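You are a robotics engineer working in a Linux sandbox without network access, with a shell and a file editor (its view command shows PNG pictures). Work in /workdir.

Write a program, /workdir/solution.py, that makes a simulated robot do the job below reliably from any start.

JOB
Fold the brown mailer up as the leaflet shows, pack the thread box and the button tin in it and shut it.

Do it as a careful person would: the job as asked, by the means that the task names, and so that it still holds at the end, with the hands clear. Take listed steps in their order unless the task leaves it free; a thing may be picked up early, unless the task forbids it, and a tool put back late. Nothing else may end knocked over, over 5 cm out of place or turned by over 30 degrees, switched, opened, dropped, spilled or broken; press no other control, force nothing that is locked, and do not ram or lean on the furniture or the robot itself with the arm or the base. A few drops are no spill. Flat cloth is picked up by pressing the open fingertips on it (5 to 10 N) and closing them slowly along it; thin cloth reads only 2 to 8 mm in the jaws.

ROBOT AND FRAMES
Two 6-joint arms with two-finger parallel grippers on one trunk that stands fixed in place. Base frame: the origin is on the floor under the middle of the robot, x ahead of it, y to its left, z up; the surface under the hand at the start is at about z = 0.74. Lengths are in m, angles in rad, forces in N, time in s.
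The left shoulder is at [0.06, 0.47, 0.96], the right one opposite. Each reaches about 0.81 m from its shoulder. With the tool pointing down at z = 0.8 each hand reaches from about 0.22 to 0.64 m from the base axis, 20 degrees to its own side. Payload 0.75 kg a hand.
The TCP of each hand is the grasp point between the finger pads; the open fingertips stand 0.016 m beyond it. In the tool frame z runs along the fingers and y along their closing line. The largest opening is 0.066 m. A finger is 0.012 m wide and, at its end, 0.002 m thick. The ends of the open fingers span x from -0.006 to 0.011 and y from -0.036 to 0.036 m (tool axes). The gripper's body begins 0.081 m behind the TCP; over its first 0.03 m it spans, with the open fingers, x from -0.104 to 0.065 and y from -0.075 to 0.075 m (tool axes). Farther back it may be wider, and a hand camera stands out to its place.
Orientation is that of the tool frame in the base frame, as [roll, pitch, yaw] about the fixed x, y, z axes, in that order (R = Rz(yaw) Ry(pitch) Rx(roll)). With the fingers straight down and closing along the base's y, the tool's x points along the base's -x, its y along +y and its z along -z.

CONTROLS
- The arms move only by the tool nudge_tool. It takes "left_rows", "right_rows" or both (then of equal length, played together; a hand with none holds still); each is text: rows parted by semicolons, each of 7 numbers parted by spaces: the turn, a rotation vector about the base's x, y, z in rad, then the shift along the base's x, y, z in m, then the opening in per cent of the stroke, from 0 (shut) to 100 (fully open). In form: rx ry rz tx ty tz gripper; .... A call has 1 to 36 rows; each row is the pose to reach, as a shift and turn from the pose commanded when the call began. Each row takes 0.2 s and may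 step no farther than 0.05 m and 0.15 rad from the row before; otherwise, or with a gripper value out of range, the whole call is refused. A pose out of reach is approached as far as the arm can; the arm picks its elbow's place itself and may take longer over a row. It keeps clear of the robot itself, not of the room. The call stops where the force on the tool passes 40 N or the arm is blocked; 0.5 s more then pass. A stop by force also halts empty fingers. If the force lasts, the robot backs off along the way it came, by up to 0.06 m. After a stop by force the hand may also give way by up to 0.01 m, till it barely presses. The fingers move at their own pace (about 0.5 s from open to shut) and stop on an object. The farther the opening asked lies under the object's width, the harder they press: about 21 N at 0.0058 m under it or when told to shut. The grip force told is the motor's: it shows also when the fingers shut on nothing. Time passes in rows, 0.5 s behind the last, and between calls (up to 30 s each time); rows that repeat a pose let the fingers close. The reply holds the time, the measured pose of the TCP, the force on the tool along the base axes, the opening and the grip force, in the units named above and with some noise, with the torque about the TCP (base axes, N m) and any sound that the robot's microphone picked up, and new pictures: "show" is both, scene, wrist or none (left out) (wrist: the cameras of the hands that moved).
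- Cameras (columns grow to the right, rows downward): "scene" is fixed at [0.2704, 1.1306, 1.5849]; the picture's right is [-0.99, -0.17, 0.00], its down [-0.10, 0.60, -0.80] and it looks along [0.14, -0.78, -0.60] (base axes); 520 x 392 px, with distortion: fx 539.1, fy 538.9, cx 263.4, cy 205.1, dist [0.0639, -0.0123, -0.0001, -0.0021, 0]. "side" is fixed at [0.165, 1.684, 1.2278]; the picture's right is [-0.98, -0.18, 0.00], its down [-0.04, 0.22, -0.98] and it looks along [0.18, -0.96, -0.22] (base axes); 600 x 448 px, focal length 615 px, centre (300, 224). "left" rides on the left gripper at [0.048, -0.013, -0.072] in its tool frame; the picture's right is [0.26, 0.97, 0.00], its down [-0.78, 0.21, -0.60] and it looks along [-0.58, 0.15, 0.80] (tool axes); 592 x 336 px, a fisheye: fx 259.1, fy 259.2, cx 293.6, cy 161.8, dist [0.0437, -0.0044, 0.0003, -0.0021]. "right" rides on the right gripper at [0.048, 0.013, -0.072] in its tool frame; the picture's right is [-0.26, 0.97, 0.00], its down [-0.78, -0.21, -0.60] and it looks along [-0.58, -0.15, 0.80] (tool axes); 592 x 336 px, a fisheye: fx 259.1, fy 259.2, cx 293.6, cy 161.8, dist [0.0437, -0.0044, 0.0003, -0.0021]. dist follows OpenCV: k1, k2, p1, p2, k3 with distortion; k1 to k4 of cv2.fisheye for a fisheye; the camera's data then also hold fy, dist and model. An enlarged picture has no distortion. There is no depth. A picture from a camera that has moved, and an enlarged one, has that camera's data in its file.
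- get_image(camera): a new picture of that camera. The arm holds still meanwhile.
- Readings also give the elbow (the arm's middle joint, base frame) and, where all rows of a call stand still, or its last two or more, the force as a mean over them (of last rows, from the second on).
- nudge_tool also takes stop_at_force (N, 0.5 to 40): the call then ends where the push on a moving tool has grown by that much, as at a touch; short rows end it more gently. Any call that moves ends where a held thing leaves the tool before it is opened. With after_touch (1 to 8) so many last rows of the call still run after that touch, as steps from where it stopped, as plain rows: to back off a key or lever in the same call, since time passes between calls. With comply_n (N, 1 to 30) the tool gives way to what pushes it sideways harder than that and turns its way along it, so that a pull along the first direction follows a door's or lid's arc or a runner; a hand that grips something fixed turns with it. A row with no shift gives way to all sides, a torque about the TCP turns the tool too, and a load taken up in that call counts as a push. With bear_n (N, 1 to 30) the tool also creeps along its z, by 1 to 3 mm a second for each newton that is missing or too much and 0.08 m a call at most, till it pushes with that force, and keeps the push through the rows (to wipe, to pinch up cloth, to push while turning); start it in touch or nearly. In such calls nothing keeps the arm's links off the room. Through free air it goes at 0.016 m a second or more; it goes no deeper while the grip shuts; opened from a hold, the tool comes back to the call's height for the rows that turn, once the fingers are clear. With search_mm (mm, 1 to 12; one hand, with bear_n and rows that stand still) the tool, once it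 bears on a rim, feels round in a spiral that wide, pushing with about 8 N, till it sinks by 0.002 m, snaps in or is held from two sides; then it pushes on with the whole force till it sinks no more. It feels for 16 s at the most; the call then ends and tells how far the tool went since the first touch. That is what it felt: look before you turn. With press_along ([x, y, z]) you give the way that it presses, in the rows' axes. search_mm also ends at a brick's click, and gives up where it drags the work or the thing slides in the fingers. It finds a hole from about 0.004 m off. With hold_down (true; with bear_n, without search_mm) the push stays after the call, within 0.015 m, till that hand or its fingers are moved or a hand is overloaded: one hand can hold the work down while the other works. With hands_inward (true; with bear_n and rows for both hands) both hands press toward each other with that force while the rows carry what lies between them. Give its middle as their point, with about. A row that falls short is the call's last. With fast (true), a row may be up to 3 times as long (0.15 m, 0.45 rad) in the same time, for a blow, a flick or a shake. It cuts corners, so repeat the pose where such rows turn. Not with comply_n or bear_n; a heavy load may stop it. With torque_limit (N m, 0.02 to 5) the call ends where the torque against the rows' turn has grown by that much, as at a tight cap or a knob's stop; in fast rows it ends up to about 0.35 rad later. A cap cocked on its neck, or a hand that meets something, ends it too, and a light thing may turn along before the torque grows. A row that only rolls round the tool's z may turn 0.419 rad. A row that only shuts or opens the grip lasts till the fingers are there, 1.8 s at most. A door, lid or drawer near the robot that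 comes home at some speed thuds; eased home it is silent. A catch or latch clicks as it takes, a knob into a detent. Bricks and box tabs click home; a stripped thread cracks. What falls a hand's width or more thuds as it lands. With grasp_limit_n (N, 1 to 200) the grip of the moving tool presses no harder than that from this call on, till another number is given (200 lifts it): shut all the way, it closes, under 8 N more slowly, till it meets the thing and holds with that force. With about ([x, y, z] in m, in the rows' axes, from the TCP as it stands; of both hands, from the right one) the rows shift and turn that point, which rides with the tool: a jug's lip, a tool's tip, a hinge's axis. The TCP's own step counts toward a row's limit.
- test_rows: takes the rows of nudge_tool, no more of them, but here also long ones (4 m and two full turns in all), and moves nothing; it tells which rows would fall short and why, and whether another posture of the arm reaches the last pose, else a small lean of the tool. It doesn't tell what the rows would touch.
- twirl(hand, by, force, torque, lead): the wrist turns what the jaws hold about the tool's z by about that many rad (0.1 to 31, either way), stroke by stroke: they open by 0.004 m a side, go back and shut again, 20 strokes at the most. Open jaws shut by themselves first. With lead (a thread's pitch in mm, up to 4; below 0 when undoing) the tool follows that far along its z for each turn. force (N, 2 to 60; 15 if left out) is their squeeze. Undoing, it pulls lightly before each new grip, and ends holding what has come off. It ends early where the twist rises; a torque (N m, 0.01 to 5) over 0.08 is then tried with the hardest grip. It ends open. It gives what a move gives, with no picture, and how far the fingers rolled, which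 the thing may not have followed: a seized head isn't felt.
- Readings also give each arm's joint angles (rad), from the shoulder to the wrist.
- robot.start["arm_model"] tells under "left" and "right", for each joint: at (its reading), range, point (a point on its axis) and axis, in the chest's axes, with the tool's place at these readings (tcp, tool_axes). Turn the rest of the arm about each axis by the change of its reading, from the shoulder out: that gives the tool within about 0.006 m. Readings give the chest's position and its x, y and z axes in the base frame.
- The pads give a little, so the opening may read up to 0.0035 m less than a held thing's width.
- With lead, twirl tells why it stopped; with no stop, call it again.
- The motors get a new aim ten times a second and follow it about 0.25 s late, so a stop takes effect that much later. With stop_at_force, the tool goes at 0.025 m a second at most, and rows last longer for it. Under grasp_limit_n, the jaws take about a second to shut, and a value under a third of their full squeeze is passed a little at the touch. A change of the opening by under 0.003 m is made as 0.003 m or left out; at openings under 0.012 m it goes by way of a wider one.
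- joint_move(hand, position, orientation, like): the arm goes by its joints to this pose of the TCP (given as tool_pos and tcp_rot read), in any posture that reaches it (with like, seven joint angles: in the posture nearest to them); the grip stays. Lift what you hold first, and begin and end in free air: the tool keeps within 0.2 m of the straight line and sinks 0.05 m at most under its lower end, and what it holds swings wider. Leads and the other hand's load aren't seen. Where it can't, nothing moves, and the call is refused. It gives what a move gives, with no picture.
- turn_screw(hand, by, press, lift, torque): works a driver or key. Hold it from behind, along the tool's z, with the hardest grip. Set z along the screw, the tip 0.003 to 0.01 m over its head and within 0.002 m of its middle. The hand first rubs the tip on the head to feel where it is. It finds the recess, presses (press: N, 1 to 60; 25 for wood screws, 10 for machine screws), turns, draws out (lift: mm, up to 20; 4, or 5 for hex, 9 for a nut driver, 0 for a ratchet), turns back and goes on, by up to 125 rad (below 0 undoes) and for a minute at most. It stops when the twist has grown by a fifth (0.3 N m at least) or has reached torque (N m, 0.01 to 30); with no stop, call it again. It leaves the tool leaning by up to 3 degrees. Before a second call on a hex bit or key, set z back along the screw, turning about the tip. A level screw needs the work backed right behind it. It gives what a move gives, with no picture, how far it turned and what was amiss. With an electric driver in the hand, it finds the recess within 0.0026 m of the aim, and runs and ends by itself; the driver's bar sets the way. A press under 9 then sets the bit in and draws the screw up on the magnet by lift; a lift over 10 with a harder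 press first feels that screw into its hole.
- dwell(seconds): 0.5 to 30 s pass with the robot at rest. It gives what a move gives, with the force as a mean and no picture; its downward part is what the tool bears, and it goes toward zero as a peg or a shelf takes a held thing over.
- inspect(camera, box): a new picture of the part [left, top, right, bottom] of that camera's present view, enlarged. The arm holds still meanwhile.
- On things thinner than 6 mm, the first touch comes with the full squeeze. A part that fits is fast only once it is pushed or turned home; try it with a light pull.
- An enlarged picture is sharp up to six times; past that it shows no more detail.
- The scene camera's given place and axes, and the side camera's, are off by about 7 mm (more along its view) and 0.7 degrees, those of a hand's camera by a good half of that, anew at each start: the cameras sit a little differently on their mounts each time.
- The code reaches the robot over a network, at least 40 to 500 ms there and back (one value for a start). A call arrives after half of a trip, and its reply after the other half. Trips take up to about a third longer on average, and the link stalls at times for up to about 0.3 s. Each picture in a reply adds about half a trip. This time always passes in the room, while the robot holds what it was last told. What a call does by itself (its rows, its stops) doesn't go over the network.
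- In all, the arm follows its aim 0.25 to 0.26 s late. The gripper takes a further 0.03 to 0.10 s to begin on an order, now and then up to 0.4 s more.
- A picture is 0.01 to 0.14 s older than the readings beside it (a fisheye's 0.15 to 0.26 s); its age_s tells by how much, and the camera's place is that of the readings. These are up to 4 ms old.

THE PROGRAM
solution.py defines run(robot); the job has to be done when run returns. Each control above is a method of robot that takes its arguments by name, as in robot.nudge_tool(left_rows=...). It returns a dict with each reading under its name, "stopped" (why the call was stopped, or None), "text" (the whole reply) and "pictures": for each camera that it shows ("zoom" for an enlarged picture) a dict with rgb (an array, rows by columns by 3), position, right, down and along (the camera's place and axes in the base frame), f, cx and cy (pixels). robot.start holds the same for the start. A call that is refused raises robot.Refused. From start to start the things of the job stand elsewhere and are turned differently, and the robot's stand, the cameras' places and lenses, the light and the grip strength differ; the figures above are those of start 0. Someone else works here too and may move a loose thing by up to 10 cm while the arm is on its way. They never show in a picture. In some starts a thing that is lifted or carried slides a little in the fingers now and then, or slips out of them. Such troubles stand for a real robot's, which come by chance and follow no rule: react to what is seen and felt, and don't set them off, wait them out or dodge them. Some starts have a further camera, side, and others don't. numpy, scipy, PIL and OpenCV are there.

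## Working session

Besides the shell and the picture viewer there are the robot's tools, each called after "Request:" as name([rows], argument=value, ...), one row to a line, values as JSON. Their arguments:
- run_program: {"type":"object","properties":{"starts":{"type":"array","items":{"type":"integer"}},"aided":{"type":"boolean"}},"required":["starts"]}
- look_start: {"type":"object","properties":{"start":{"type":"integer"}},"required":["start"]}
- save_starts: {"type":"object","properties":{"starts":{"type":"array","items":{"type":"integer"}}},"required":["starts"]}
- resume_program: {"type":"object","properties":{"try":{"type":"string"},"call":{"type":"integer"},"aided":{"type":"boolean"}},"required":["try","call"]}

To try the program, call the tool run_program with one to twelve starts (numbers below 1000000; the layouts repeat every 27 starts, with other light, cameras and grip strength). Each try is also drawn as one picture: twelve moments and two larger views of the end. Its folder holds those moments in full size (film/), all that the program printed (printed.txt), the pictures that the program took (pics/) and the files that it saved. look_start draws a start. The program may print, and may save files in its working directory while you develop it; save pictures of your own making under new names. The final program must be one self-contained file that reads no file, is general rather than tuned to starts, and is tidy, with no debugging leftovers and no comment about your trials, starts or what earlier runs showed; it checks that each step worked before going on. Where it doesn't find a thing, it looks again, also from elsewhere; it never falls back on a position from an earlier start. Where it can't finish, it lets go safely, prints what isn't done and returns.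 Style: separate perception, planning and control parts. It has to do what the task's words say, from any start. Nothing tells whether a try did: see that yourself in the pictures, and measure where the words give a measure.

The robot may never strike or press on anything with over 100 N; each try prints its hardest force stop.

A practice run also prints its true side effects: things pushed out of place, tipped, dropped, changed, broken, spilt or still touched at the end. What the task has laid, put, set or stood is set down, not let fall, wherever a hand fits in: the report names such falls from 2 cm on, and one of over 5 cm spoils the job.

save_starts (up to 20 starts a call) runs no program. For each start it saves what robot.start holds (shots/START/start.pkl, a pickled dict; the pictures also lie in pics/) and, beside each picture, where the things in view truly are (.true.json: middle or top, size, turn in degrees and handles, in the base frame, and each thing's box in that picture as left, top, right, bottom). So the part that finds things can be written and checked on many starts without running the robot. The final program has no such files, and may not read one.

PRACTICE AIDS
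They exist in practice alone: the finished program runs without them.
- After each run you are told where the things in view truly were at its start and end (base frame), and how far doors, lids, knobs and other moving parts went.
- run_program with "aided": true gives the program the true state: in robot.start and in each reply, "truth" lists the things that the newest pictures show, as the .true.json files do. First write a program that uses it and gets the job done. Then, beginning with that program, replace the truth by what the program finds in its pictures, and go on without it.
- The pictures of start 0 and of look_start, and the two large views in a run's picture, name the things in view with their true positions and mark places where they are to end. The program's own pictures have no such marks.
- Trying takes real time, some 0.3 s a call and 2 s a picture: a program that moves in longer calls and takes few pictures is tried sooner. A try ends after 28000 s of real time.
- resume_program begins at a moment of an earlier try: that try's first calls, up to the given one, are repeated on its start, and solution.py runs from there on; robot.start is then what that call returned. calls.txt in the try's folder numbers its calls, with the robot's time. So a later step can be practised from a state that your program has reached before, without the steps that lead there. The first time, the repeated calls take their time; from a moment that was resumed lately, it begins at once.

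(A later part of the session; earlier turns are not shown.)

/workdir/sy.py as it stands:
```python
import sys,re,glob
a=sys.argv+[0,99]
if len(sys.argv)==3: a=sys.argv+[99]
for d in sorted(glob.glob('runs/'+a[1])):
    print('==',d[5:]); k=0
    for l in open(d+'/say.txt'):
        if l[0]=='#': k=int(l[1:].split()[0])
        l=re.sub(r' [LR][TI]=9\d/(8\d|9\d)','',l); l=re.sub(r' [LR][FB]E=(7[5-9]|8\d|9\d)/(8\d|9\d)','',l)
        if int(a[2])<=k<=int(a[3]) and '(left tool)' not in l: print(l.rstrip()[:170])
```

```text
truly, at the end (base frame, m): brown mailer middle [0.354, 0.21, 0.742], turned -81.0 degrees; thread box middle [0.484, -0.131, 0.753], turned -102.0 degrees; brown mailer inside top [0.358, 0.211, 0.743], turned -81.0 degrees; button tin middle [0.4, -0.12, 0.752], turned -88.0 degrees; brown mailer right wall top middle [0.378, 0.061, 0.742], turned to -0.0 degrees (shut 90.0, open 0.0); brown mailer right outer wall middle [0.373, 0.094, 0.742], turned to 0.0 degrees (shut 90.0, open 0.0); brown mailer right inner wall middle [0.383, 0.03, 0.742], turned to -0.0 degrees (shut 90.0, open 0.0); brown mailer left outer wall middle [0.336, 0.327, 0.742], turned to 0.0 degrees (shut 90.0, open 0.0); brown mailer left wall top middle [0.331, 0.36, 0.742], turned to -0.0 degrees (shut 90.0, open 0.0); brown mailer left back ear middle [0.416, 0.329, 0.742], turned to 0.0 degrees (shut 90.0, open 0.0); brown mailer right front ear middle [0.292, 0.092, 0.742], turned to 0.0 degrees (shut 90.0, open 0.0); brown mailer left inner wall middle [0.326, 0.391, 0.742], turned to -0.0 degrees (shut 90.0, open 0.0); brown mailer right back ear middle [0.449, 0.117, 0.742], turned to 0.0 degrees (shut 90.0, open 0.0); brown mailer left front ear middle [0.259, 0.304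, 0.742], turned to 0.0 degrees (shut 90.0, open 0.0); brown mailer left lid wing middle [0.498, 0.333, 0.742], turned to 0.0 degrees (shut 90.0, open 0.0); brown mailer back wall middle [0.434, 0.223, 0.742], turned to -0.0 degrees (shut 90.0, open 0.0)
truly, parts that move: brown mailer back wall turns from 90 (shut) to 0 (open) degrees: -0 at the start, -0 to -0 on the way, -0 at the end; brown mailer right back ear turns from 90 (shut) to 0 (open) degrees: 0 at the start, 0 to 0 on the way, 0 at the end; brown mailer right outer wall turns from 90 (shut) to 0 (open) degrees: -0 at the start, -0 to 0.1 on the way, 0 at the end; brown mailer lid turns from 90 (shut) to 0 (open) degrees: -0 at the start, -0 to -0 on the way, -0 at the end; brown mailer right lid wing turns from 90 (shut) to 0 (open) degrees: 0 at the start, 0 to 0 on the way, 0 at the end; brown mailer left back ear turns from 90 (shut) to 0 (open) degrees: 0 at the start, 0 to 0 on the way, 0 at the end; brown mailer right wall top turns from 90 (shut) to 0 (open) degrees: -0 at the start, -0 to -0 on the way, -0 at the end; brown mailer front wall turns from 90 (shut) to 0 (open) degrees: 0 at the start, 0 to 0.1 on the way, 0.1 at the end
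step 0 FAILURE Failure the mailer does not stay in its place experiment:2120 go:2112 carry_out:1964

start 11: the program ran to its end; ended at 1085 s after 544 calls; force stops 0; side effects: none; picture: runs/068_start11/film.png
truly, at the start (base frame, m): brown mailer middle [0.342, 0.087, 0.741], turned -76.0 degrees; thread box middle [0.528, -0.209, 0.753], turned -62.0 degrees; brown mailer inside top [0.346, 0.088, 0.743], turned -76.0 degrees; button tin middle [0.455, -0.254, 0.752], turned -48.0 degrees; goods tray middle [0.494, -0.23, 0.746], turned -58.0 degrees; brown mailer right inner wall middle [0.387, -0.09, 0.741], turned to -0.0 degrees (shut 90.0, open 0.0); brown mailer right wall top middle [0.379, -0.059, 0.741], turned to -0.0 degrees (shut 90.0, open 0.0); brown mailer left outer wall middle [0.313, 0.201, 0.741], turned to -0.0 degrees (shut 90.0, open 0.0); brown mailer front wall middle [0.264, 0.067, 0.741], turned to 0.0 degrees (shut 90.0, open 0.0); brown mailer back wall middle [0.421, 0.107, 0.741], turned to -0.0 degrees (shut 90.0, open 0.0); brown mailer left front ear middle [0.238, 0.171, 0.741], turned to -0.0 degrees (shut 90.0, open 0.0); brown mailer left back ear middle [0.393, 0.211, 0.741], turned to 0.0 degrees (shut 90.0, open 0.0); brown mailer left wall top middle [0.305, 0.233, 0.741], turned to -0.0 degrees (shut 90.0, open 0.0); brown mailer right front ear middle [0.291, -0.037, 0.741], turned to -0.0 degrees (shut 90.0, open 0.0); brown mailer right outer wall middle [0.371, -0.027, 0.741], turned to -0.0 degrees (shut 90.0, open 0.0); brown mailer left inner wall middle [0.297, 0.264, 0.741], turned to -0.0 degrees (shut 90.0, open 0.0)
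truly, at the end (base frame, m): brown mailer middle [0.349, 0.093, 0.741], turned -90.0 degrees; thread box middle [0.355, 0.14, 0.752], turned 171.0 degrees; brown mailer inside top [0.353, 0.093, 0.743], turned -90.0 degrees; button tin middle [0.348, 0.071, 0.751], turned -50.0 degrees; brown mailer left wall top middle [0.349, 0.178, 0.801], turned to 87.4 degrees (shut 90.0, open 0.0); brown mailer left outer wall middle [0.349, 0.181, 0.771], turned to 89.5 degrees (shut 90.0, open 0.0); brown mailer left lid wing middle [0.35, 0.17, 0.777], turned to 89.0 degrees (shut 90.0, open 0.0); brown mailer left inner wall middle [0.349, 0.174, 0.772], turned to 91.9 degrees (shut 90.0, open 0.0); brown mailer left front ear middle [0.32, 0.178, 0.77], turned to 89.4 degrees (shut 90.0, open 0.0); brown mailer left back ear middle [0.378, 0.178, 0.769], turned to 89.5 degrees (shut 90.0, open 0.0); brown mailer lid middle [0.35, 0.093, 0.798], turned to 91.4 degrees (shut 90.0, open 0.0); goods tray middle [0.493, -0.23, 0.746], turned -58.0 degrees; brown mailer front wall middle [0.297, 0.093, 0.771], turned to 89.1 degrees (shut 90.0, open 0.0); brown mailer tuck flap middle [0.3, 0.093, 0.77], turned to 88.2 degrees (shut 90.0, open 0.0); brown mailer back wall middle [0.4, 0.093, 0.771], turned to 91.3 degrees (shut 90.0, open 0.0); brown mailer right wall top middle [0.349, 0.007, 0.801], turned to 80.7 degrees (shut 90.0, open 0.0)
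truly, parts that move: brown mailer right inner wall turns from 90 (shut) to 0 (open) degrees: -0 at the start, -0 to 111.6 on the way, 98.5 at the end; brown mailer right wall top turns from 90 (shut) to 0 (open) degrees: -0 at the start, -0 to 98.1 on the way, 80.7 at the end; brown mailer left outer wall turns from 90 (shut) to 0 (open) degrees: -0 at the start, -0 to 90.5 on the way, 89.5 at the end; brown mailer front wall turns from 90 (shut) to 0 (open) degrees: 0 at the start, 0 to 146.5 on the way, 89.1 at the end; brown mailer back wall turns from 90 (shut) to 0 (open) degrees: -0 at the start, -0 to 148.7 on the way, 91.3 at the end; brown mailer left front ear turns from 90 (shut) to 0 (open) degrees: -0 at the start, -22.9 to 163.5 on the way, 89.4 at the end; brown mailer left back ear turns from 90 (shut) to 0 (open) degrees: 0 at the start, -29 to 157.3 on the way, 89.5 at the end; brown mailer left wall top turns from 90 (shut) to 0 (open) degrees: -0 at the start, -0 to 98.1 on the way, 87.4 at the end
step 20 DONE

start 13: the program ran to its end; ended at 742 s after 449 calls; force stops 0; side effects: none; picture: runs/068_start13/film.png
truly, at the start (base frame, m): brown mailer middle [0.349, 0.144, 0.741], turned -69.0 degrees; thread box middle [0.458, -0.201, 0.753], turned -135.0 degrees; brown mailer inside top [0.353, 0.146, 0.743], turned -69.0 degrees; button tin middle [0.393, -0.146, 0.752], turned -121.0 degrees; brown mailer left lid wing middle [0.464, 0.294, 0.741], turned to 0.0 degrees (shut 90.0, open 0.0); brown mailer left back ear middle [0.385, 0.273, 0.741], turned to 0.0 degrees (shut 90.0, open 0.0); goods tray middle [0.427, -0.175, 0.746], turned -131.0 degrees; brown mailer lid middle [0.499, 0.202, 0.741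], turned to -0.0 degrees (shut 90.0, open 0.0); brown mailer back wall middle [0.425, 0.173, 0.741], turned to -0.0 degrees (shut 90.0, open 0.0); brown mailer left outer wall middle [0.307, 0.254, 0.741], turned to -0.0 degrees (shut 90.0, open 0.0); brown mailer tuck flap middle [0.57, 0.229, 0.741], turned to -0.0 degrees (shut 90.0, open 0.0); brown mailer left wall top middle [0.295, 0.285, 0.741], turned to -0.0 degrees (shut 90.0, open 0.0); brown mailer right inner wall middle [0.415, -0.026, 0.741], turned to -0.0 degrees (shut 90.0, open 0.0); brown mailer left inner wall middle [0.284, 0.315, 0.741], turned to -0.0 degrees (shut 90.0, open 0.0); brown mailer right wall top middle [0.404, 0.003, 0.741], turned to -0.0 degrees (shut 90.0, open 0.0); brown mailer right lid wing middle [0.535, 0.11, 0.741], turned to 0.0 degrees (shut 90.0, open 0.0)
truly, at the end (base frame, m): brown mailer middle [0.393, 0.205, 0.742], turned -78.0 degrees; thread box middle [0.458, -0.201, 0.753], turned -135.0 degrees; brown mailer inside top [0.397, 0.206, 0.743], turned -78.0 degrees; button tin middle [0.393, -0.146, 0.752], turned -121.0 degrees; brown mailer right wall top middle [0.424, 0.057, 0.742], turned to -0.0 degrees (shut 90.0, open 0.0); brown mailer right outer wall middle [0.417, 0.089, 0.742], turned to 0.0 degrees (shut 90.0, open 0.0); brown mailer right inner wall middle [0.43, 0.026, 0.742], turned to -0.0 degrees (shut 90.0, open 0.0); brown mailer left back ear middle [0.449, 0.326, 0.742], turned to 0.0 degrees (shut 90.0, open 0.0); brown mailer left outer wall middle [0.369, 0.32, 0.742], turned to 0.0 degrees (shut 90.0, open 0.0); brown mailer left wall top middle [0.362, 0.352, 0.742], turned to -0.0 degrees (shut 90.0, open 0.0); brown mailer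 right front ear middle [0.337, 0.083, 0.742], turned to 0.0 degrees (shut 90.0, open 0.0); brown mailer left inner wall middle [0.356, 0.384, 0.742], turned to -0.0 degrees (shut 90.0, open 0.0); brown mailer right back ear middle [0.493, 0.116, 0.742], turned to 0.0 degrees (shut 90.0, open 0.0); brown mailer left lid wing middle [0.53, 0.334, 0.742], turned to 0.0 degrees (shut 90.0, open 0.0); brown mailer left front ear middle [0.293, 0.294, 0.742], turned to 0.0 degrees (shut 90.0, open 0.0); brown mailer back wall middle [0.472, 0.221, 0.742], turned to 0.0 degrees (shut 90.0, open 0.0)
truly, parts that move: brown mailer left lid wing turns from 90 (shut) to 0 (open) degrees: 0 at the start, 0 to 0 on the way, 0 at the end; brown mailer left back ear turns from 90 (shut) to 0 (open) degrees: 0 at the start, 0 to 0 on the way, 0 at the end; brown mailer lid turns from 90 (shut) to 0 (open) degrees: -0 at the start, -0 to -0 on the way, -0 at the end; brown mailer back wall turns from 90 (shut) to 0 (open) degrees: -0 at the start, -0 to -0 on the way, 0 at the end; brown mailer left outer wall turns from 90 (shut) to 0 (open) degrees: -0 at the start, -0 to 0.1 on the way, 0 at the end; brown mailer tuck flap turns from 90 (shut) to 0 (open) degrees: -0 at the start, -0 to -0 on the way, 0 at the end; brown mailer left wall top turns from 90 (shut) to 0 (open) degrees: -0 at the start, -0 to -0 on the way, -0 at the end; brown mailer right inner wall turns from 90 (shut) to 0 (open) degrees: -0 at the start, -0 to -0 on the way, -0 at the end
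step 0 FAILURE Failure the mailer does not stay in its place experiment:2120 go:2112 carry_out:1964

start 14: the program ran to its end; ended at 1364 s after 606 calls; force stops 0; side effects: none; picture: runs/068_start14/film.png
truly, at the start (base frame, m): brown mailer middle [0.296, 0.182, 0.741], turned -72.0 degrees; thread box middle [0.334, -0.167, 0.753], turned 41.0 degrees; brown mailer inside top [0.3, 0.184, 0.743], turned -72.0 degrees; button tin middle [0.393, -0.228, 0.752], turned 55.0 degrees; brown mailer lid middle [0.448, 0.233, 0.741], turned to -0.0 degrees (shut 90.0, open 0.0); brown mailer left lid wing middle [0.417, 0.327, 0.741], turned to 0.0 degrees (shut 90.0, open 0.0); brown mailer tuck flap middle [0.52, 0.257, 0.741], turned to -0.0 degrees (shut 90.0, open 0.0); brown mailer back wall middle [0.373, 0.208, 0.741], turned to -0.0 degrees (shut 90.0, open 0.0); goods tray middle [0.362, -0.196, 0.746], turned 45.0 degrees; brown mailer right inner wall middle [0.354, 0.009, 0.741], turned to -0.0 degrees (shut 90.0, open 0.0); brown mailer left back ear middle [0.337, 0.309, 0.741], turned to 0.0 degrees (shut 90.0, open 0.0); brown mailer right lid wing middle [0.48, 0.14, 0.741], turned to 0.0 degrees (shut 90.0, open 0.0); brown mailer right wall top middle [0.344, 0.039, 0.741], turned to -0.0 degrees (shut 90.0, open 0.0); brown mailer right back ear middle [0.405, 0.106, 0.741], turned to 0.0 degrees (shut 90.0, open 0.0); brown mailer right outer wall middle [0.333, 0.07, 0.741], turned to -0.0 degrees (shut 90.0, open 0.0); brown mailer right front ear middle [0.254, 0.055, 0.741], turned to -0.0 degrees (shut 90.0, open 0.0)
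truly, at the end (base frame, m): brown mailer middle [0.357, 0.097, 0.741], turned -92.0 degrees; thread box middle [0.365, 0.144, 0.752], turned 169.0 degrees; brown mailer inside top [0.361, 0.097, 0.743], turned -92.0 degrees; button tin middle [0.363, 0.072, 0.751], turned 49.0 degrees; brown mailer left wall top middle [0.36, 0.182, 0.801], turned to 85.0 degrees (shut 90.0, open 0.0); brown mailer left outer wall middle [0.36, 0.185, 0.771], turned to 89.5 degrees (shut 90.0, open 0.0); brown mailer left lid wing middle [0.361, 0.174, 0.777], turned to 89.0 degrees (shut 90.0, open 0.0); brown mailer left front ear middle [0.331, 0.183, 0.77], turned to 89.4 degrees (shut 90.0, open 0.0); brown mailer left inner wall middle [0.36, 0.178, 0.772], turned to 94.3 degrees (shut 90.0, open 0.0); brown mailer left back ear middle [0.388, 0.181, 0.769], turned to 89.5 degrees (shut 90.0, open 0.0); goods tray middle [0.362, -0.2, 0.746], turned 44.0 degrees; brown mailer lid middle [0.357, 0.097, 0.798], turned to 91.4 degrees (shut 90.0, open 0.0); brown mailer front wall middle [0.305, 0.099, 0.771], turned to 89.2 degrees (shut 90.0, open 0.0); brown mailer tuck flap middle [0.308, 0.099, 0.77], turned to 88.2 degrees (shut 90.0, open 0.0); brown mailer back wall middle [0.408, 0.095, 0.771], turned to 91.3 degrees (shut 90.0, open 0.0); yellow t-shirt middle [0.633, -0.401, 0.772], its own corners (two of the hem, then the upper outer ends) [[0.554, -0.405, 0.741], [0.626, -0.397, 0.741], [0.682, -0.499, 0.741], [0.578, -0.324, 0.741]], the middle of its top edge [0.717, -0.423, 0.745], 21% lying open
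truly, parts that move: brown mailer lid turns from 90 (shut) to 0 (open) degrees: -0 at the start, -2.4 to 91.4 on the way, 91.4 at the end; brown mailer left lid wing turns from 90 (shut) to 0 (open) degrees: 0 at the start, -0.1 to 149.5 on the way, 89 at the end; brown mailer tuck flap turns from 90 (shut) to 0 (open) degrees: -0 at the start, -0.1 to 115.5 on the way, 88.2 at the end; brown mailer back wall turns from 90 (shut) to 0 (open) degrees: -0 at the start, -0 to 150.6 on the way, 91.3 at the end; brown mailer right inner wall turns from 90 (shut) to 0 (open) degrees: -0 at the start, -0 to 110.4 on the way, 99.2 at the end; brown mailer left back ear turns from 90 (shut) to 0 (open) degrees: 0 at the start, -37 to 158.1 on the way, 89.5 at the end; brown mailer right lid wing turns from 90 (shut) to 0 (open) degrees: 0 at the start, -10.9 to 152.5 on the way, 89.7 at the end; brown mailer right wall top turns from 90 (shut) to 0 (open) degrees: -0 at the start, -0 to 99 on the way, 80 at the end
step 20 DONE

start 15: the program ran to its end; ended at 976 s after 434 calls; force stops 0; side effects: none; picture: runs/068_start15/film.png
truly, at the start (base frame, m): brown mailer middle [0.375, 0.049, 0.741], turned -102.0 degrees; thread box middle [0.416, -0.223, 0.753], turned 67.0 degrees; brown mailer inside top [0.379, 0.048, 0.743], turned -102.0 degrees; button tin middle [0.497, -0.251, 0.752], turned 81.0 degrees; brown mailer left outer wall middle [0.399, 0.164, 0.741], turned to -0.0 degrees (shut 90.0, open 0.0); brown mailer left wall top middle [0.405, 0.197, 0.741], turned to -0.0 degrees (shut 90.0, open 0.0); brown mailer left back ear middle [0.475, 0.138, 0.741], turned to 0.0 degrees (shut 90.0, open 0.0); brown mailer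 left front ear middle [0.319, 0.17, 0.741], turned to -0.0 degrees (shut 90.0, open 0.0); brown mailer left inner wall middle [0.412, 0.228, 0.741], turned to -0.0 degrees (shut 90.0, open 0.0); brown mailer back wall middle [0.454, 0.032, 0.741], turned to -0.0 degrees (shut 90.0, open 0.0); brown mailer front wall middle [0.296, 0.065, 0.741], turned to 0.0 degrees (shut 90.0, open 0.0); brown mailer left lid wing middle [0.552, 0.113, 0.741], turned to 0.0 degrees (shut 90.0, open 0.0); brown mailer lid middle [0.532, 0.016, 0.741], turned to -0.0 degrees (shut 90.0, open 0.0); brown mailer right outer wall middle [0.351, -0.067, 0.741], turned to -0.0 degrees (shut 90.0, open 0.0); brown mailer right back ear middle [0.431, -0.072, 0.741], turned to 0.0 degrees (shut 90.0, open 0.0); brown mailer right front ear middle [0.275, -0.04, 0.741], turned to -0.0 degrees (shut 90.0, open 0.0)
truly, at the end (base frame, m): brown mailer middle [0.415, 0.226, 0.742], turned -100.0 degrees; thread box middle [0.416, -0.223, 0.753], turned 67.0 degrees; brown mailer inside top [0.419, 0.226, 0.743], turned -100.0 degrees; button tin middle [0.497, -0.251, 0.752], turned 81.0 degrees; brown mailer left wall top middle [0.441, 0.375, 0.742], turned to -0.0 degrees (shut 90.0, open 0.0); brown mailer left outer wall middle [0.435, 0.343, 0.742], turned to 0.0 degrees (shut 90.0, open 0.0); brown mailer left inner wall middle [0.446, 0.407, 0.742], turned to -0.0 degrees (shut 90.0, open 0.0); brown mailer left front ear middle [0.355, 0.346, 0.742], turned to 0.0 degrees (shut 90.0, open 0.0); brown mailer right inner wall middle [0.385, 0.046, 0.742], turned to -0.0 degrees (shut 90.0, open 0.0); brown mailer left back ear middle [0.512, 0.319, 0.742], turned to 0.1 degrees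 (shut 90.0, open 0.0); brown mailer right wall top middle [0.39, 0.078, 0.742], turned to -0.0 degrees (shut 90.0, open 0.0); brown mailer right outer wall middle [0.396, 0.11, 0.742], turned to 0.0 degrees (shut 90.0, open 0.0); brown mailer right front ear middle [0.319, 0.134, 0.742], turned to 0.0 degrees (shut 90.0, open 0.0); brown mailer front wall middle [0.336, 0.24, 0.742], turned to 0.1 degrees (shut 90.0, open 0.0); brown mailer back wall middle [0.495, 0.213, 0.742], turned to 0.0 degrees (shut 90.0, open 0.0); brown mailer left lid wing middle [0.59, 0.297, 0.742], turned to 0.0 degrees (shut 90.0, open 0.0)
truly, parts that move: brown mailer left outer wall turns from 90 (shut) to 0 (open) degrees: -0 at the start, -0 to -0 on the way, 0 at the end; brown mailer left wall top turns from 90 (shut) to 0 (open) degrees: -0 at the start, -0 to -0 on the way, -0 at the end; brown mailer left back ear turns from 90 (shut) to 0 (open) degrees: 0 at the start, 0 to 0.1 on the way, 0.1 at the end; brown mailer left front ear turns from 90 (shut) to 0 (open) degrees: -0 at the start, -0 to -0 on the way, 0 at the end; brown mailer left inner wall turns from 90 (shut) to 0 (open) degrees: -0 at the start, -0 to -0 on the way, -0 at the end; brown mailer back wall turns from 90 (shut) to 0 (open) degrees: -0 at the start, -0 to -0 on the way, 0 at the end; brown mailer front wall turns from 90 (shut) to 0 (open) degrees: 0 at the start, 0 to 0.1 on the way, 0.1 at the end; brown mailer left lid wing turns from 90 (shut) to 0 (open) degrees: 0 at the start, 0 to 0 on the way, 0 at the end
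step 0 FAILURE Failure the mailer does not stay in its place experiment:2120 go:2112 carry_out:1964
```

```bash
cd /workdir; ls runs | tail -15; python sy.py 068_start2 0 0 | head -80
```

```text
064_start35
064_start50
065_start50
066_start50
067_start34
068_start10
068_start11
068_start13
068_start14
068_start15
068_start2
068_start4
068_start5
068_start6
068_start9
== 068_start2
 O[35] q0.99 (367 34 y-14) d(-1 -0 0)
#0 [35] t68 prise the front wall up
  > drag [36]
 O[51] q1.00 (404 199 y-17) d(-2 0 1)
  > drag [52]
 O[67] q0.99 (411 225 y-16) d(-1 1 1)
  > drag [68]
 O[81] q1.00 (401 226 y-15) d(-1 0 0)
  > drag [82]
 O[95] q0.99 (401 226 y-15) d(-2 -0 0)
  > drag [96]
 O[111] q0.99 (405 226 y-15) d(-1 0 1)
  > drag [112]
 O[125] q1.00 (403 227 y-15) d(-2 0 -0)
 RECOVER[125] the mailer does not stay in its place prepare:1817
 O[129] q1.00 (403 228 y-15) d(-2 1 -0)  front=0/? back=0/-0
  > drag [130]
 O[141] q1.00 (402 227 y-15) d(-2 0 -0)
  > drag [142]
 O[155] q1.00 (402 228 y-15) d(-1 -0 -0)
  > drag [156]
 O[171] q0.99 (403 228 y-16) d(-2 0 0)
  > drag [172]
 O[184] q0.99 (403 229 y-16) d(-1 1 0)
  > drag [185]
 O[199] q1.00 (400 231 y-16) d(-1 -0 0)
  > drag [200]
 O[212] q1.00 (400 231 y-16) d(-1 -0 0)
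  > drag [213]
 O[227] q0.99 (402 230 y-16) d(-1 -0 1)
 RECOVER[227] the mailer does not stay in its place prepare:1817
 O[231] q0.99 (402 231 y-17) d(-1 1 0)  front=1/0 back=0/0
  > drag [232]
 O[244] q1.00 (401 230 y-16) d(-2 0 1)
  > drag [245]
 O[258] q1.00 (401 230 y-16) d(-1 0 1)
  > drag [259]
 O[271] q1.00 (402 229 y-16) d(-2 0 1)
  > drag [272]
 O[286] q1.00 (399 231 y-17) d(-2 0 0)
  > drag [287]
 O[299] q1.00 (403 228 y-17) d(-2 0 0)
  > drag [300]
 O[311] q1.00 (403 228 y-17) d(-2 -0 0)
  > drag [312]
 O[325] q1.00 (403 229 y-17) d(-2 -0 0)
 RECOVER[325] the mailer does not stay in its place prepare:1817
 O[329] q1.00 (403 230 y-17) d(-2 1 0)  front=1/0 back=0/-0
  > drag [330]
 O[341] q0.99 (402 229 y-17) d(-2 -0 0)
  > drag [342]
 O[353] q1.00 (402 229 y-17) d(-2 0 0)
  > drag [354]
 O[368] q1.00 (402 229 y-17) d(-2 0 0)
  > drag [369]
 O[382] q1.00 (402 229 y-17) d(-1 0 0)
  > drag [383]
 O[396] q1.00 (400 229 y-17) d(-2 0 0)
  > drag [397]
 O[411] q1.00 (401 229 y-17) d(-2 0 0)
  > drag [412]
 O[426] q1.00 (404 229 y-17) d(-1 0 1)
 RECOVER[426] the mailer does not stay in its place prepare:1817
 O[430] q0.99 (404 230 y-17) d(-1 1 1)  front=1/0 back=0/0
FAILURE Failure the mailer does not stay in its place experiment:2120 go:2112 carry_out:1964
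```

```bash
cd /workdir; wc src/*; cat src/g_job.py
```

```text
   96   338  2428 src/a_geometry.py
  274  1820 13712 src/b_models.py
  390  2564 20837 src/c_perception.py
  209  1490 10546 src/d_planning.py
  256  1401 12703 src/e_control.py
  428  2343 20970 src/f_skills.py
  335  1419 14906 src/g_job.py
 1988 11375 96102 total

# ---------------------------------------------------------------- the job

# `changed` names the creases and goods to look at after `act`; `place` numbers one of the work places.
Step = namedtuple("Step", "purpose act changed done place holder hold_kind", defaults=(None, None, None))


class Job:
    """Decides what to do next from what it sees, and checks each step."""

    def __init__(self, robot):
        self.arms = Arms(robot)
        self.mailer = Mailer(None)
        self.skills = Skills(self.arms, self.mailer)
        self.goods = [Good("thread box", (80, 46, 18), "red", False), Good("button tin", (53, 53, 17), "blue", True)]
        self.places, self.table_edge = None, None
        self.holder, self.hold_kind = None, None

    # Looking

    def survey(self):
        """Find the blank, and calibrate arms and cameras on it."""
        arms, mailer = self.arms, self.mailer
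        for side, hand in arms.hands.items():
            found = find_mount(Picture(arms.robot.start["pictures"][side]), hand.mount)
            if found is not None:
                hand.seen_mount, hand.mount_weight = found
            hand.mount = hand.seen_mount
            arms.anchor(hand)
        arms.play({hand: hand.swing([hand.joints_for(rest_pose(hand))]) for hand in arms.hands.values()})
        for _ in range(3):
            before = arms.look_over_scene()
            pictures = [before] + [arms.look(hand) for hand in arms.hands.values()]
            mailer.frame = search_blank(pictures, (0.35, 0.1), 0.25, np.radians(np.arange(-60, 61, 4)))
            self.table_edge = self.table_edge or mailer.frame[0, 3] - 0.1
            views = {hand: self.view_blank(hand) for hand in arms.hands.values()}
            if min(map(len, views.values())) >= 3 and not blank_has_moved(before, arms.look_over_scene(), mailer):
                mailer.frame = calibrate(views, mailer.frame)
                self.places = work_places(self.table_edge, mailer.frame[2, 3])
                return
        raise Failure("the flat mailer is not to be seen")

    def view_blank(self, hand):
        """A hand's views of the blank from several postures."""
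        views, frame = [], self.mailer.frame
        for tip in survey_poses(hand, frame):
            self.skills.travel(hand, tip)
            picture = self.arms.look(hand)
            yaws = rotvec(frame[:3, :3])[2] + np.radians(np.arange(-9, 10, 3))
            fit = fit_blank(picture, search_blank([picture], frame[:2, 3], 0.05, yaws))
            if fit is not None:
                views.append((hand.joints.copy(), *fit))
        self.skills.park(hand)
        return views

    def observe(self, *changed):
        """Measure the mailer's place, and the named creases and goods, with the free hands' cameras.
        While in doubt, look again from elsewhere."""
        if all(hand is self.holder or len(hand.load) for hand in self.arms.hands.values()):
            self.release()
        hands = [hand for hand in self.arms.hands.values() if hand is not self.holder and not len(hand.load)]
        pictures = []
        for enough, *tips in zip((GOOD_FIT, GOOD_FIT, LEAST_FIT), *(watch_poses(hand, self.mailer) for hand in hands)):
            for hand, tip in zip(hands, tips):
                self.skills.travel(hand, tip, 66)
            pictures += [self.arms.look(hand).cut_off(self.table_edge) for hand in hands]
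            if self.measure(pictures, [name for name in CREASES if name in set(changed) - self.mailer.fixed], enough):
                break
        else:
            raise Failure("the mailer is not to be made out")
        for good in self.goods:
            if good.name in changed:
                self.note(good, pictures)

    def measure(self, pictures, changed, enough):
        seen, fit = track(pictures, self.mailer, changed)
        if fit > enough:
            self.mailer.frame, self.mailer.angles = seen.frame, seen.angles
        return fit > enough

    def note(self, good, pictures):
        """Note where the pictures show a good; returns the share of its outline that they show."""
        frame, share = max((locate(picture, good, self.table_edge) for picture in pictures), key=lambda fit: fit[1])
        good.frame = frame if share > 0.3 else None
        return share

    def sees(self, good):
        return self.note(good, [self.arms.look(self.arms.right)]) > 0.6

    def find(self, good):
        """Look for a good where it was last seen or where the scene camera shows it, then all over the table."""
        guesses = good.frame, locate(self.arms.look_over_scene(), good, self.table_edge)[0]
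        for spot in [frame[:3, 3] for frame in guesses if frame is not None] + list(SEARCH_SPOTS):
            for _ in range(2):
                self.skills.travel(self.arms.right, look_down_pose(self.arms.right, spot), 66)
                if self.sees(good) or self.is_packed(good):
                    return
                if good.frame is None:
                    break
                spot = good.frame[:3, 3]
        raise Failure(f"the {good.name} is not to be found")

    def place_in_mailer(self, good):
        return np.full(3, np.inf) if good.frame is None else apply(inverse(self.mailer.frame), good.frame[:3, 3]) / MM

    def is_packed(self, good):
        return (np.abs(self.place_in_mailer(good)[:2]) < (36, 66)).all()

    # Holding and placing the mailer

    def release(self):
        if self.holder is not None:
            hand, self.holder = self.holder, None
            self.skills.let_go(hand)

    def take_hold(self, hand, kind):
        self.release()
        getattr(self.skills, f"hold_{kind}")(hand)
        self.holder, self.hold_kind = hand, kind

    def hold(self, hand, kind, place):
        """Take hold of the mailer and check it; a hand that has its front wall also slides it to the place."""
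        if (self.holder, self.hold_kind) != (hand, kind):
            self.free_hands()
            self.take_hold(hand, kind)
        if kind == "front":
            self.skills.slide(hand, place)
        expected = self.mailer.frame
        self.observe()
        if not lies_at(self.mailer, expected, 0.014, 8):
            self.free_hands()

    def free_hands(self):
        if self.holder is not None:
            self.release()
            self.observe()

    def bring(self, place, hand):
        """Move the mailer to a place, with this hand if it can."""
        if self.mailer.angles["front"] < 60:
            self.free_hands()
            self.skills.park(self.arms.right)
            self.skills.drag(self.arms.left, place)
            self.observe()
        else:
            hands = [hand for hand in (hand, self.arms.other(hand)) if not len(hand.load)]
            hand = easiest(hands, lambda hand: front_ease(hand, self.mailer, place), 0.1)
            self.hold(hand, "front", place)

    def prepare(self, place, holder, kind, exactly=False):
        """Have the mailer lie at a place, held by that hand in that way."""
        if exactly and not lies_at(self.mailer, place, 0.008, 3):
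            self.bring(place, holder or self.arms.left)
        for _ in range(6):
            held = (self.holder, self.hold_kind) == (holder, kind)
            if not lies_at(self.mailer, place, 0.02, 8) or (kind == "front" and not held):
                self.bring(place, holder or self.arms.left)
            elif holder is None:
                return self.free_hands()
            elif not held:
                self.hold(holder, kind, place)
            else:
                return
        raise Failure("the mailer does not stay in its place")

    def recover(self, changed):
        """After a try that went wrong, draw both hands back and see how things stand."""
        self.holder = None
        for hand in self.arms.hands.values():
            self.skills.withdraw(hand)
        try:
            self.observe(*changed, "front", "back")
        except Failure:
            self.observe(*changed, *CREASES)

    # Steps

    def lift_back(self):
        self.skills.slip_under_lid(self.arms.left)
        self.take_hold(self.arms.right, "floor")
        self.skills.lift_back(self.arms.left)

    def raise_side(self, hand):
        if self.mailer.angles[f"{hand.side} wing"] > 3.5 and "back" in self.mailer.fixed:
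            self.skills.lay_wing_back(hand)
        self.skills.raise_side(hand)

    def roll_side(self, hand):
        """Roll a side in till its tab clicks. It can only do so while the back wall stands upright."""
        arms, skills, other = self.arms, self.skills, self.arms.other(hand)
        if self.mailer.angles["back"] < 86:
            skills.nudge_back(hand)
            self.observe("back")
            if self.mailer.angles["back"] < 83:
                self.hold(other, "ear", None)
        clicks, panels = arms.clicks, [f"{hand.side} {panel}" for panel in ("outer", "top", "inner")]
        skills.push_side_over(hand)
        self.mailer.angles.update(zip(panels, (52, 34, 72)))  # where the side springs back to without a click
        for attempt in range(3):
            if attempt and self.hold_kind != "ear":
                self.take_hold(other, "ear")
            if attempt:
                skills.loosen_side(hand)
            skills.squeeze_side(hand)
            if arms.clicks == clicks:
                skills.stroke_side(hand)
            if arms.clicks > clicks:
                self.mailer.lock(hand.side)
                break
        skills.let_go(hand)

    def fetch(self, good):
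        """Pick a good up; if the mailer stands too near it, the other hand takes that aside meanwhile."""
        hand = self.arms.right
        if max(grasp_ease(hand, self.mailer, grasp) for grasp in grasps_of(good)) < 0.08:
            self.hold(self.arms.left, "front", self.places[1])
        self.skills.travel(hand, shifted(choose_grasp(hand, good, self.mailer), 0.08 * UP), 66)
        if not self.sees(good):
            self.find(good)
        self.skills.pick_up(hand, good)
        if self.holder is not None:
            self.skills.travel(hand, shifted(hand.goal, [0, -0.1, 0.03]))
            self.skills.slide(self.holder, self.places[2])

    def pack(self, good):
        hand = self.arms.right
        if not len(hand.load):
            self.find(good)
            if self.is_packed(good):
                return
            self.fetch(good)
        self.observe()
        self.skills.put_in(hand, good)

    def fold_wing(self, hand):
        self.skills.fold_wing(hand)
        self.release()  # only the other hand's camera sees this wing

    def shut_lid(self):
        self.skills.park(self.arms.right)
        self.skills.shut_lid(self.arms.left)

    def press_lid(self):
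        hand = self.arms.left
        self.skills.travel(hand, shifted(on_lid(self.mailer, self.mailer.angles["lid"], 5)[0], 0.02 * UP), 66)
        self.skills.press_lid(hand)

    def steps(self):
        """The job in the leaflet's order."""
        left, right, skills, (box, tin) = self.arms.left, self.arms.right, self.skills, self.goods

        def fold(purpose, act, changed, least, *setting):
            return Step(purpose, act, changed, lambda: self.mailer.angles[changed[0]] > least, *setting)

        def ears(hand, holder):
            return [fold(f"fold the {hand.side} {end} ear in", partial(skills.fold_ear, hand, end),
                         [f"{hand.side} {end} ear", "back"], 55, 1, holder, "front") for end in ("back", "front")]

        def side(hand, holder, place):
            outer = f"{hand.side} outer"
            return [fold(f"raise the {hand.side} side", partial(self.raise_side, hand), [outer], 30, place, holder, "front"),
                    Step(f"roll the {hand.side} side in", partial(self.roll_side, hand), [outer],
                         lambda: outer in self.mailer.fixed, 2, holder, "front")]

        def pack(good):
            return Step(f"pack the {good.name}", partial(self.pack, good), [good.name], partial(self.is_packed, good), 2)

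        def wing(hand, holder):
            return fold(f"fold the {hand.side} wing in", partial(self.fold_wing, hand), [f"{hand.side} wing"], 76, 2, holder, "side")

        return [
            fold("prise the front wall up", partial(skills.prise_front, left), ["front"], 10, 0, right, "flat"),
            fold("fold the front wall", partial(skills.fold_front, left), ["front"], 66, 0, right, "flat"),
            fold("lift the back wall", self.lift_back, ["back", "left wing"], 28, 1, right, "front"),
            fold("fold the back wall", partial(skills.fold_back, left), ["back", "lid"], 72, 1, right, "flat"),
            *ears(left, right),
            *ears(right, left),
            *side(right, left, 1),
            *side(left, right, 2),
            pack(box),
            Step("make room for the button tin", partial(skills.push_left, right), [box.name],
                 lambda: 33 < self.place_in_mailer(box)[1] < 66, 2),
            pack(tin),
            wing(left, right),
            fold("fold the tuck flap in", partial(skills.fold_tuck, right), ["tuck"], 45, 2, left, "side"),
            wing(right, left),
            fold("shut the lid", self.shut_lid, ["lid"], 66, 2),
            fold("press the lid home", self.press_lid, ["lid"], 84),
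        ]

    def carry_out(self, step, before=None):
        """Try a step till it is seen to be done; a try that fails may also have undone the step before."""
        trouble = "it did not hold"
        for attempt in range(4):
            if step.done():
                return
            try:
                if attempt and before is not None:
                    self.carry_out(before)
                if step.place is not None:
                    self.prepare(self.places[step.place], step.holder, step.hold_kind, attempt > 0)
                step.act()
                self.observe(*step.changed)
            except Failure as failure:
                trouble = failure
            else:
                if step.done():
                    return
            self.recover(step.changed)
        if not step.done():
            raise Failure(trouble)

    def clear_hands(self):
        """Set down what is carried, let go and get the hands clear."""
        for hand in self.arms.hands.values():
            with suppress(Failure):
                self.skills.withdraw(hand)
                if len(hand.load):
                    self.skills.put_back(hand)
                self.skills.park(hand)


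def run(robot):
    job = Job(robot)
    steps, before = job.steps(), None
    try:
        job.survey()
        job.observe()
        while steps:
            job.carry_out(steps[0], before)
            before = steps.pop(0)
        print("The mailer is folded, packed and shut.")
    except Failure as failure:
        print(f"Stopped, because {failure}. Not done: {'; '.join(step.purpose for step in steps)}.")
    job.clear_hands()
```

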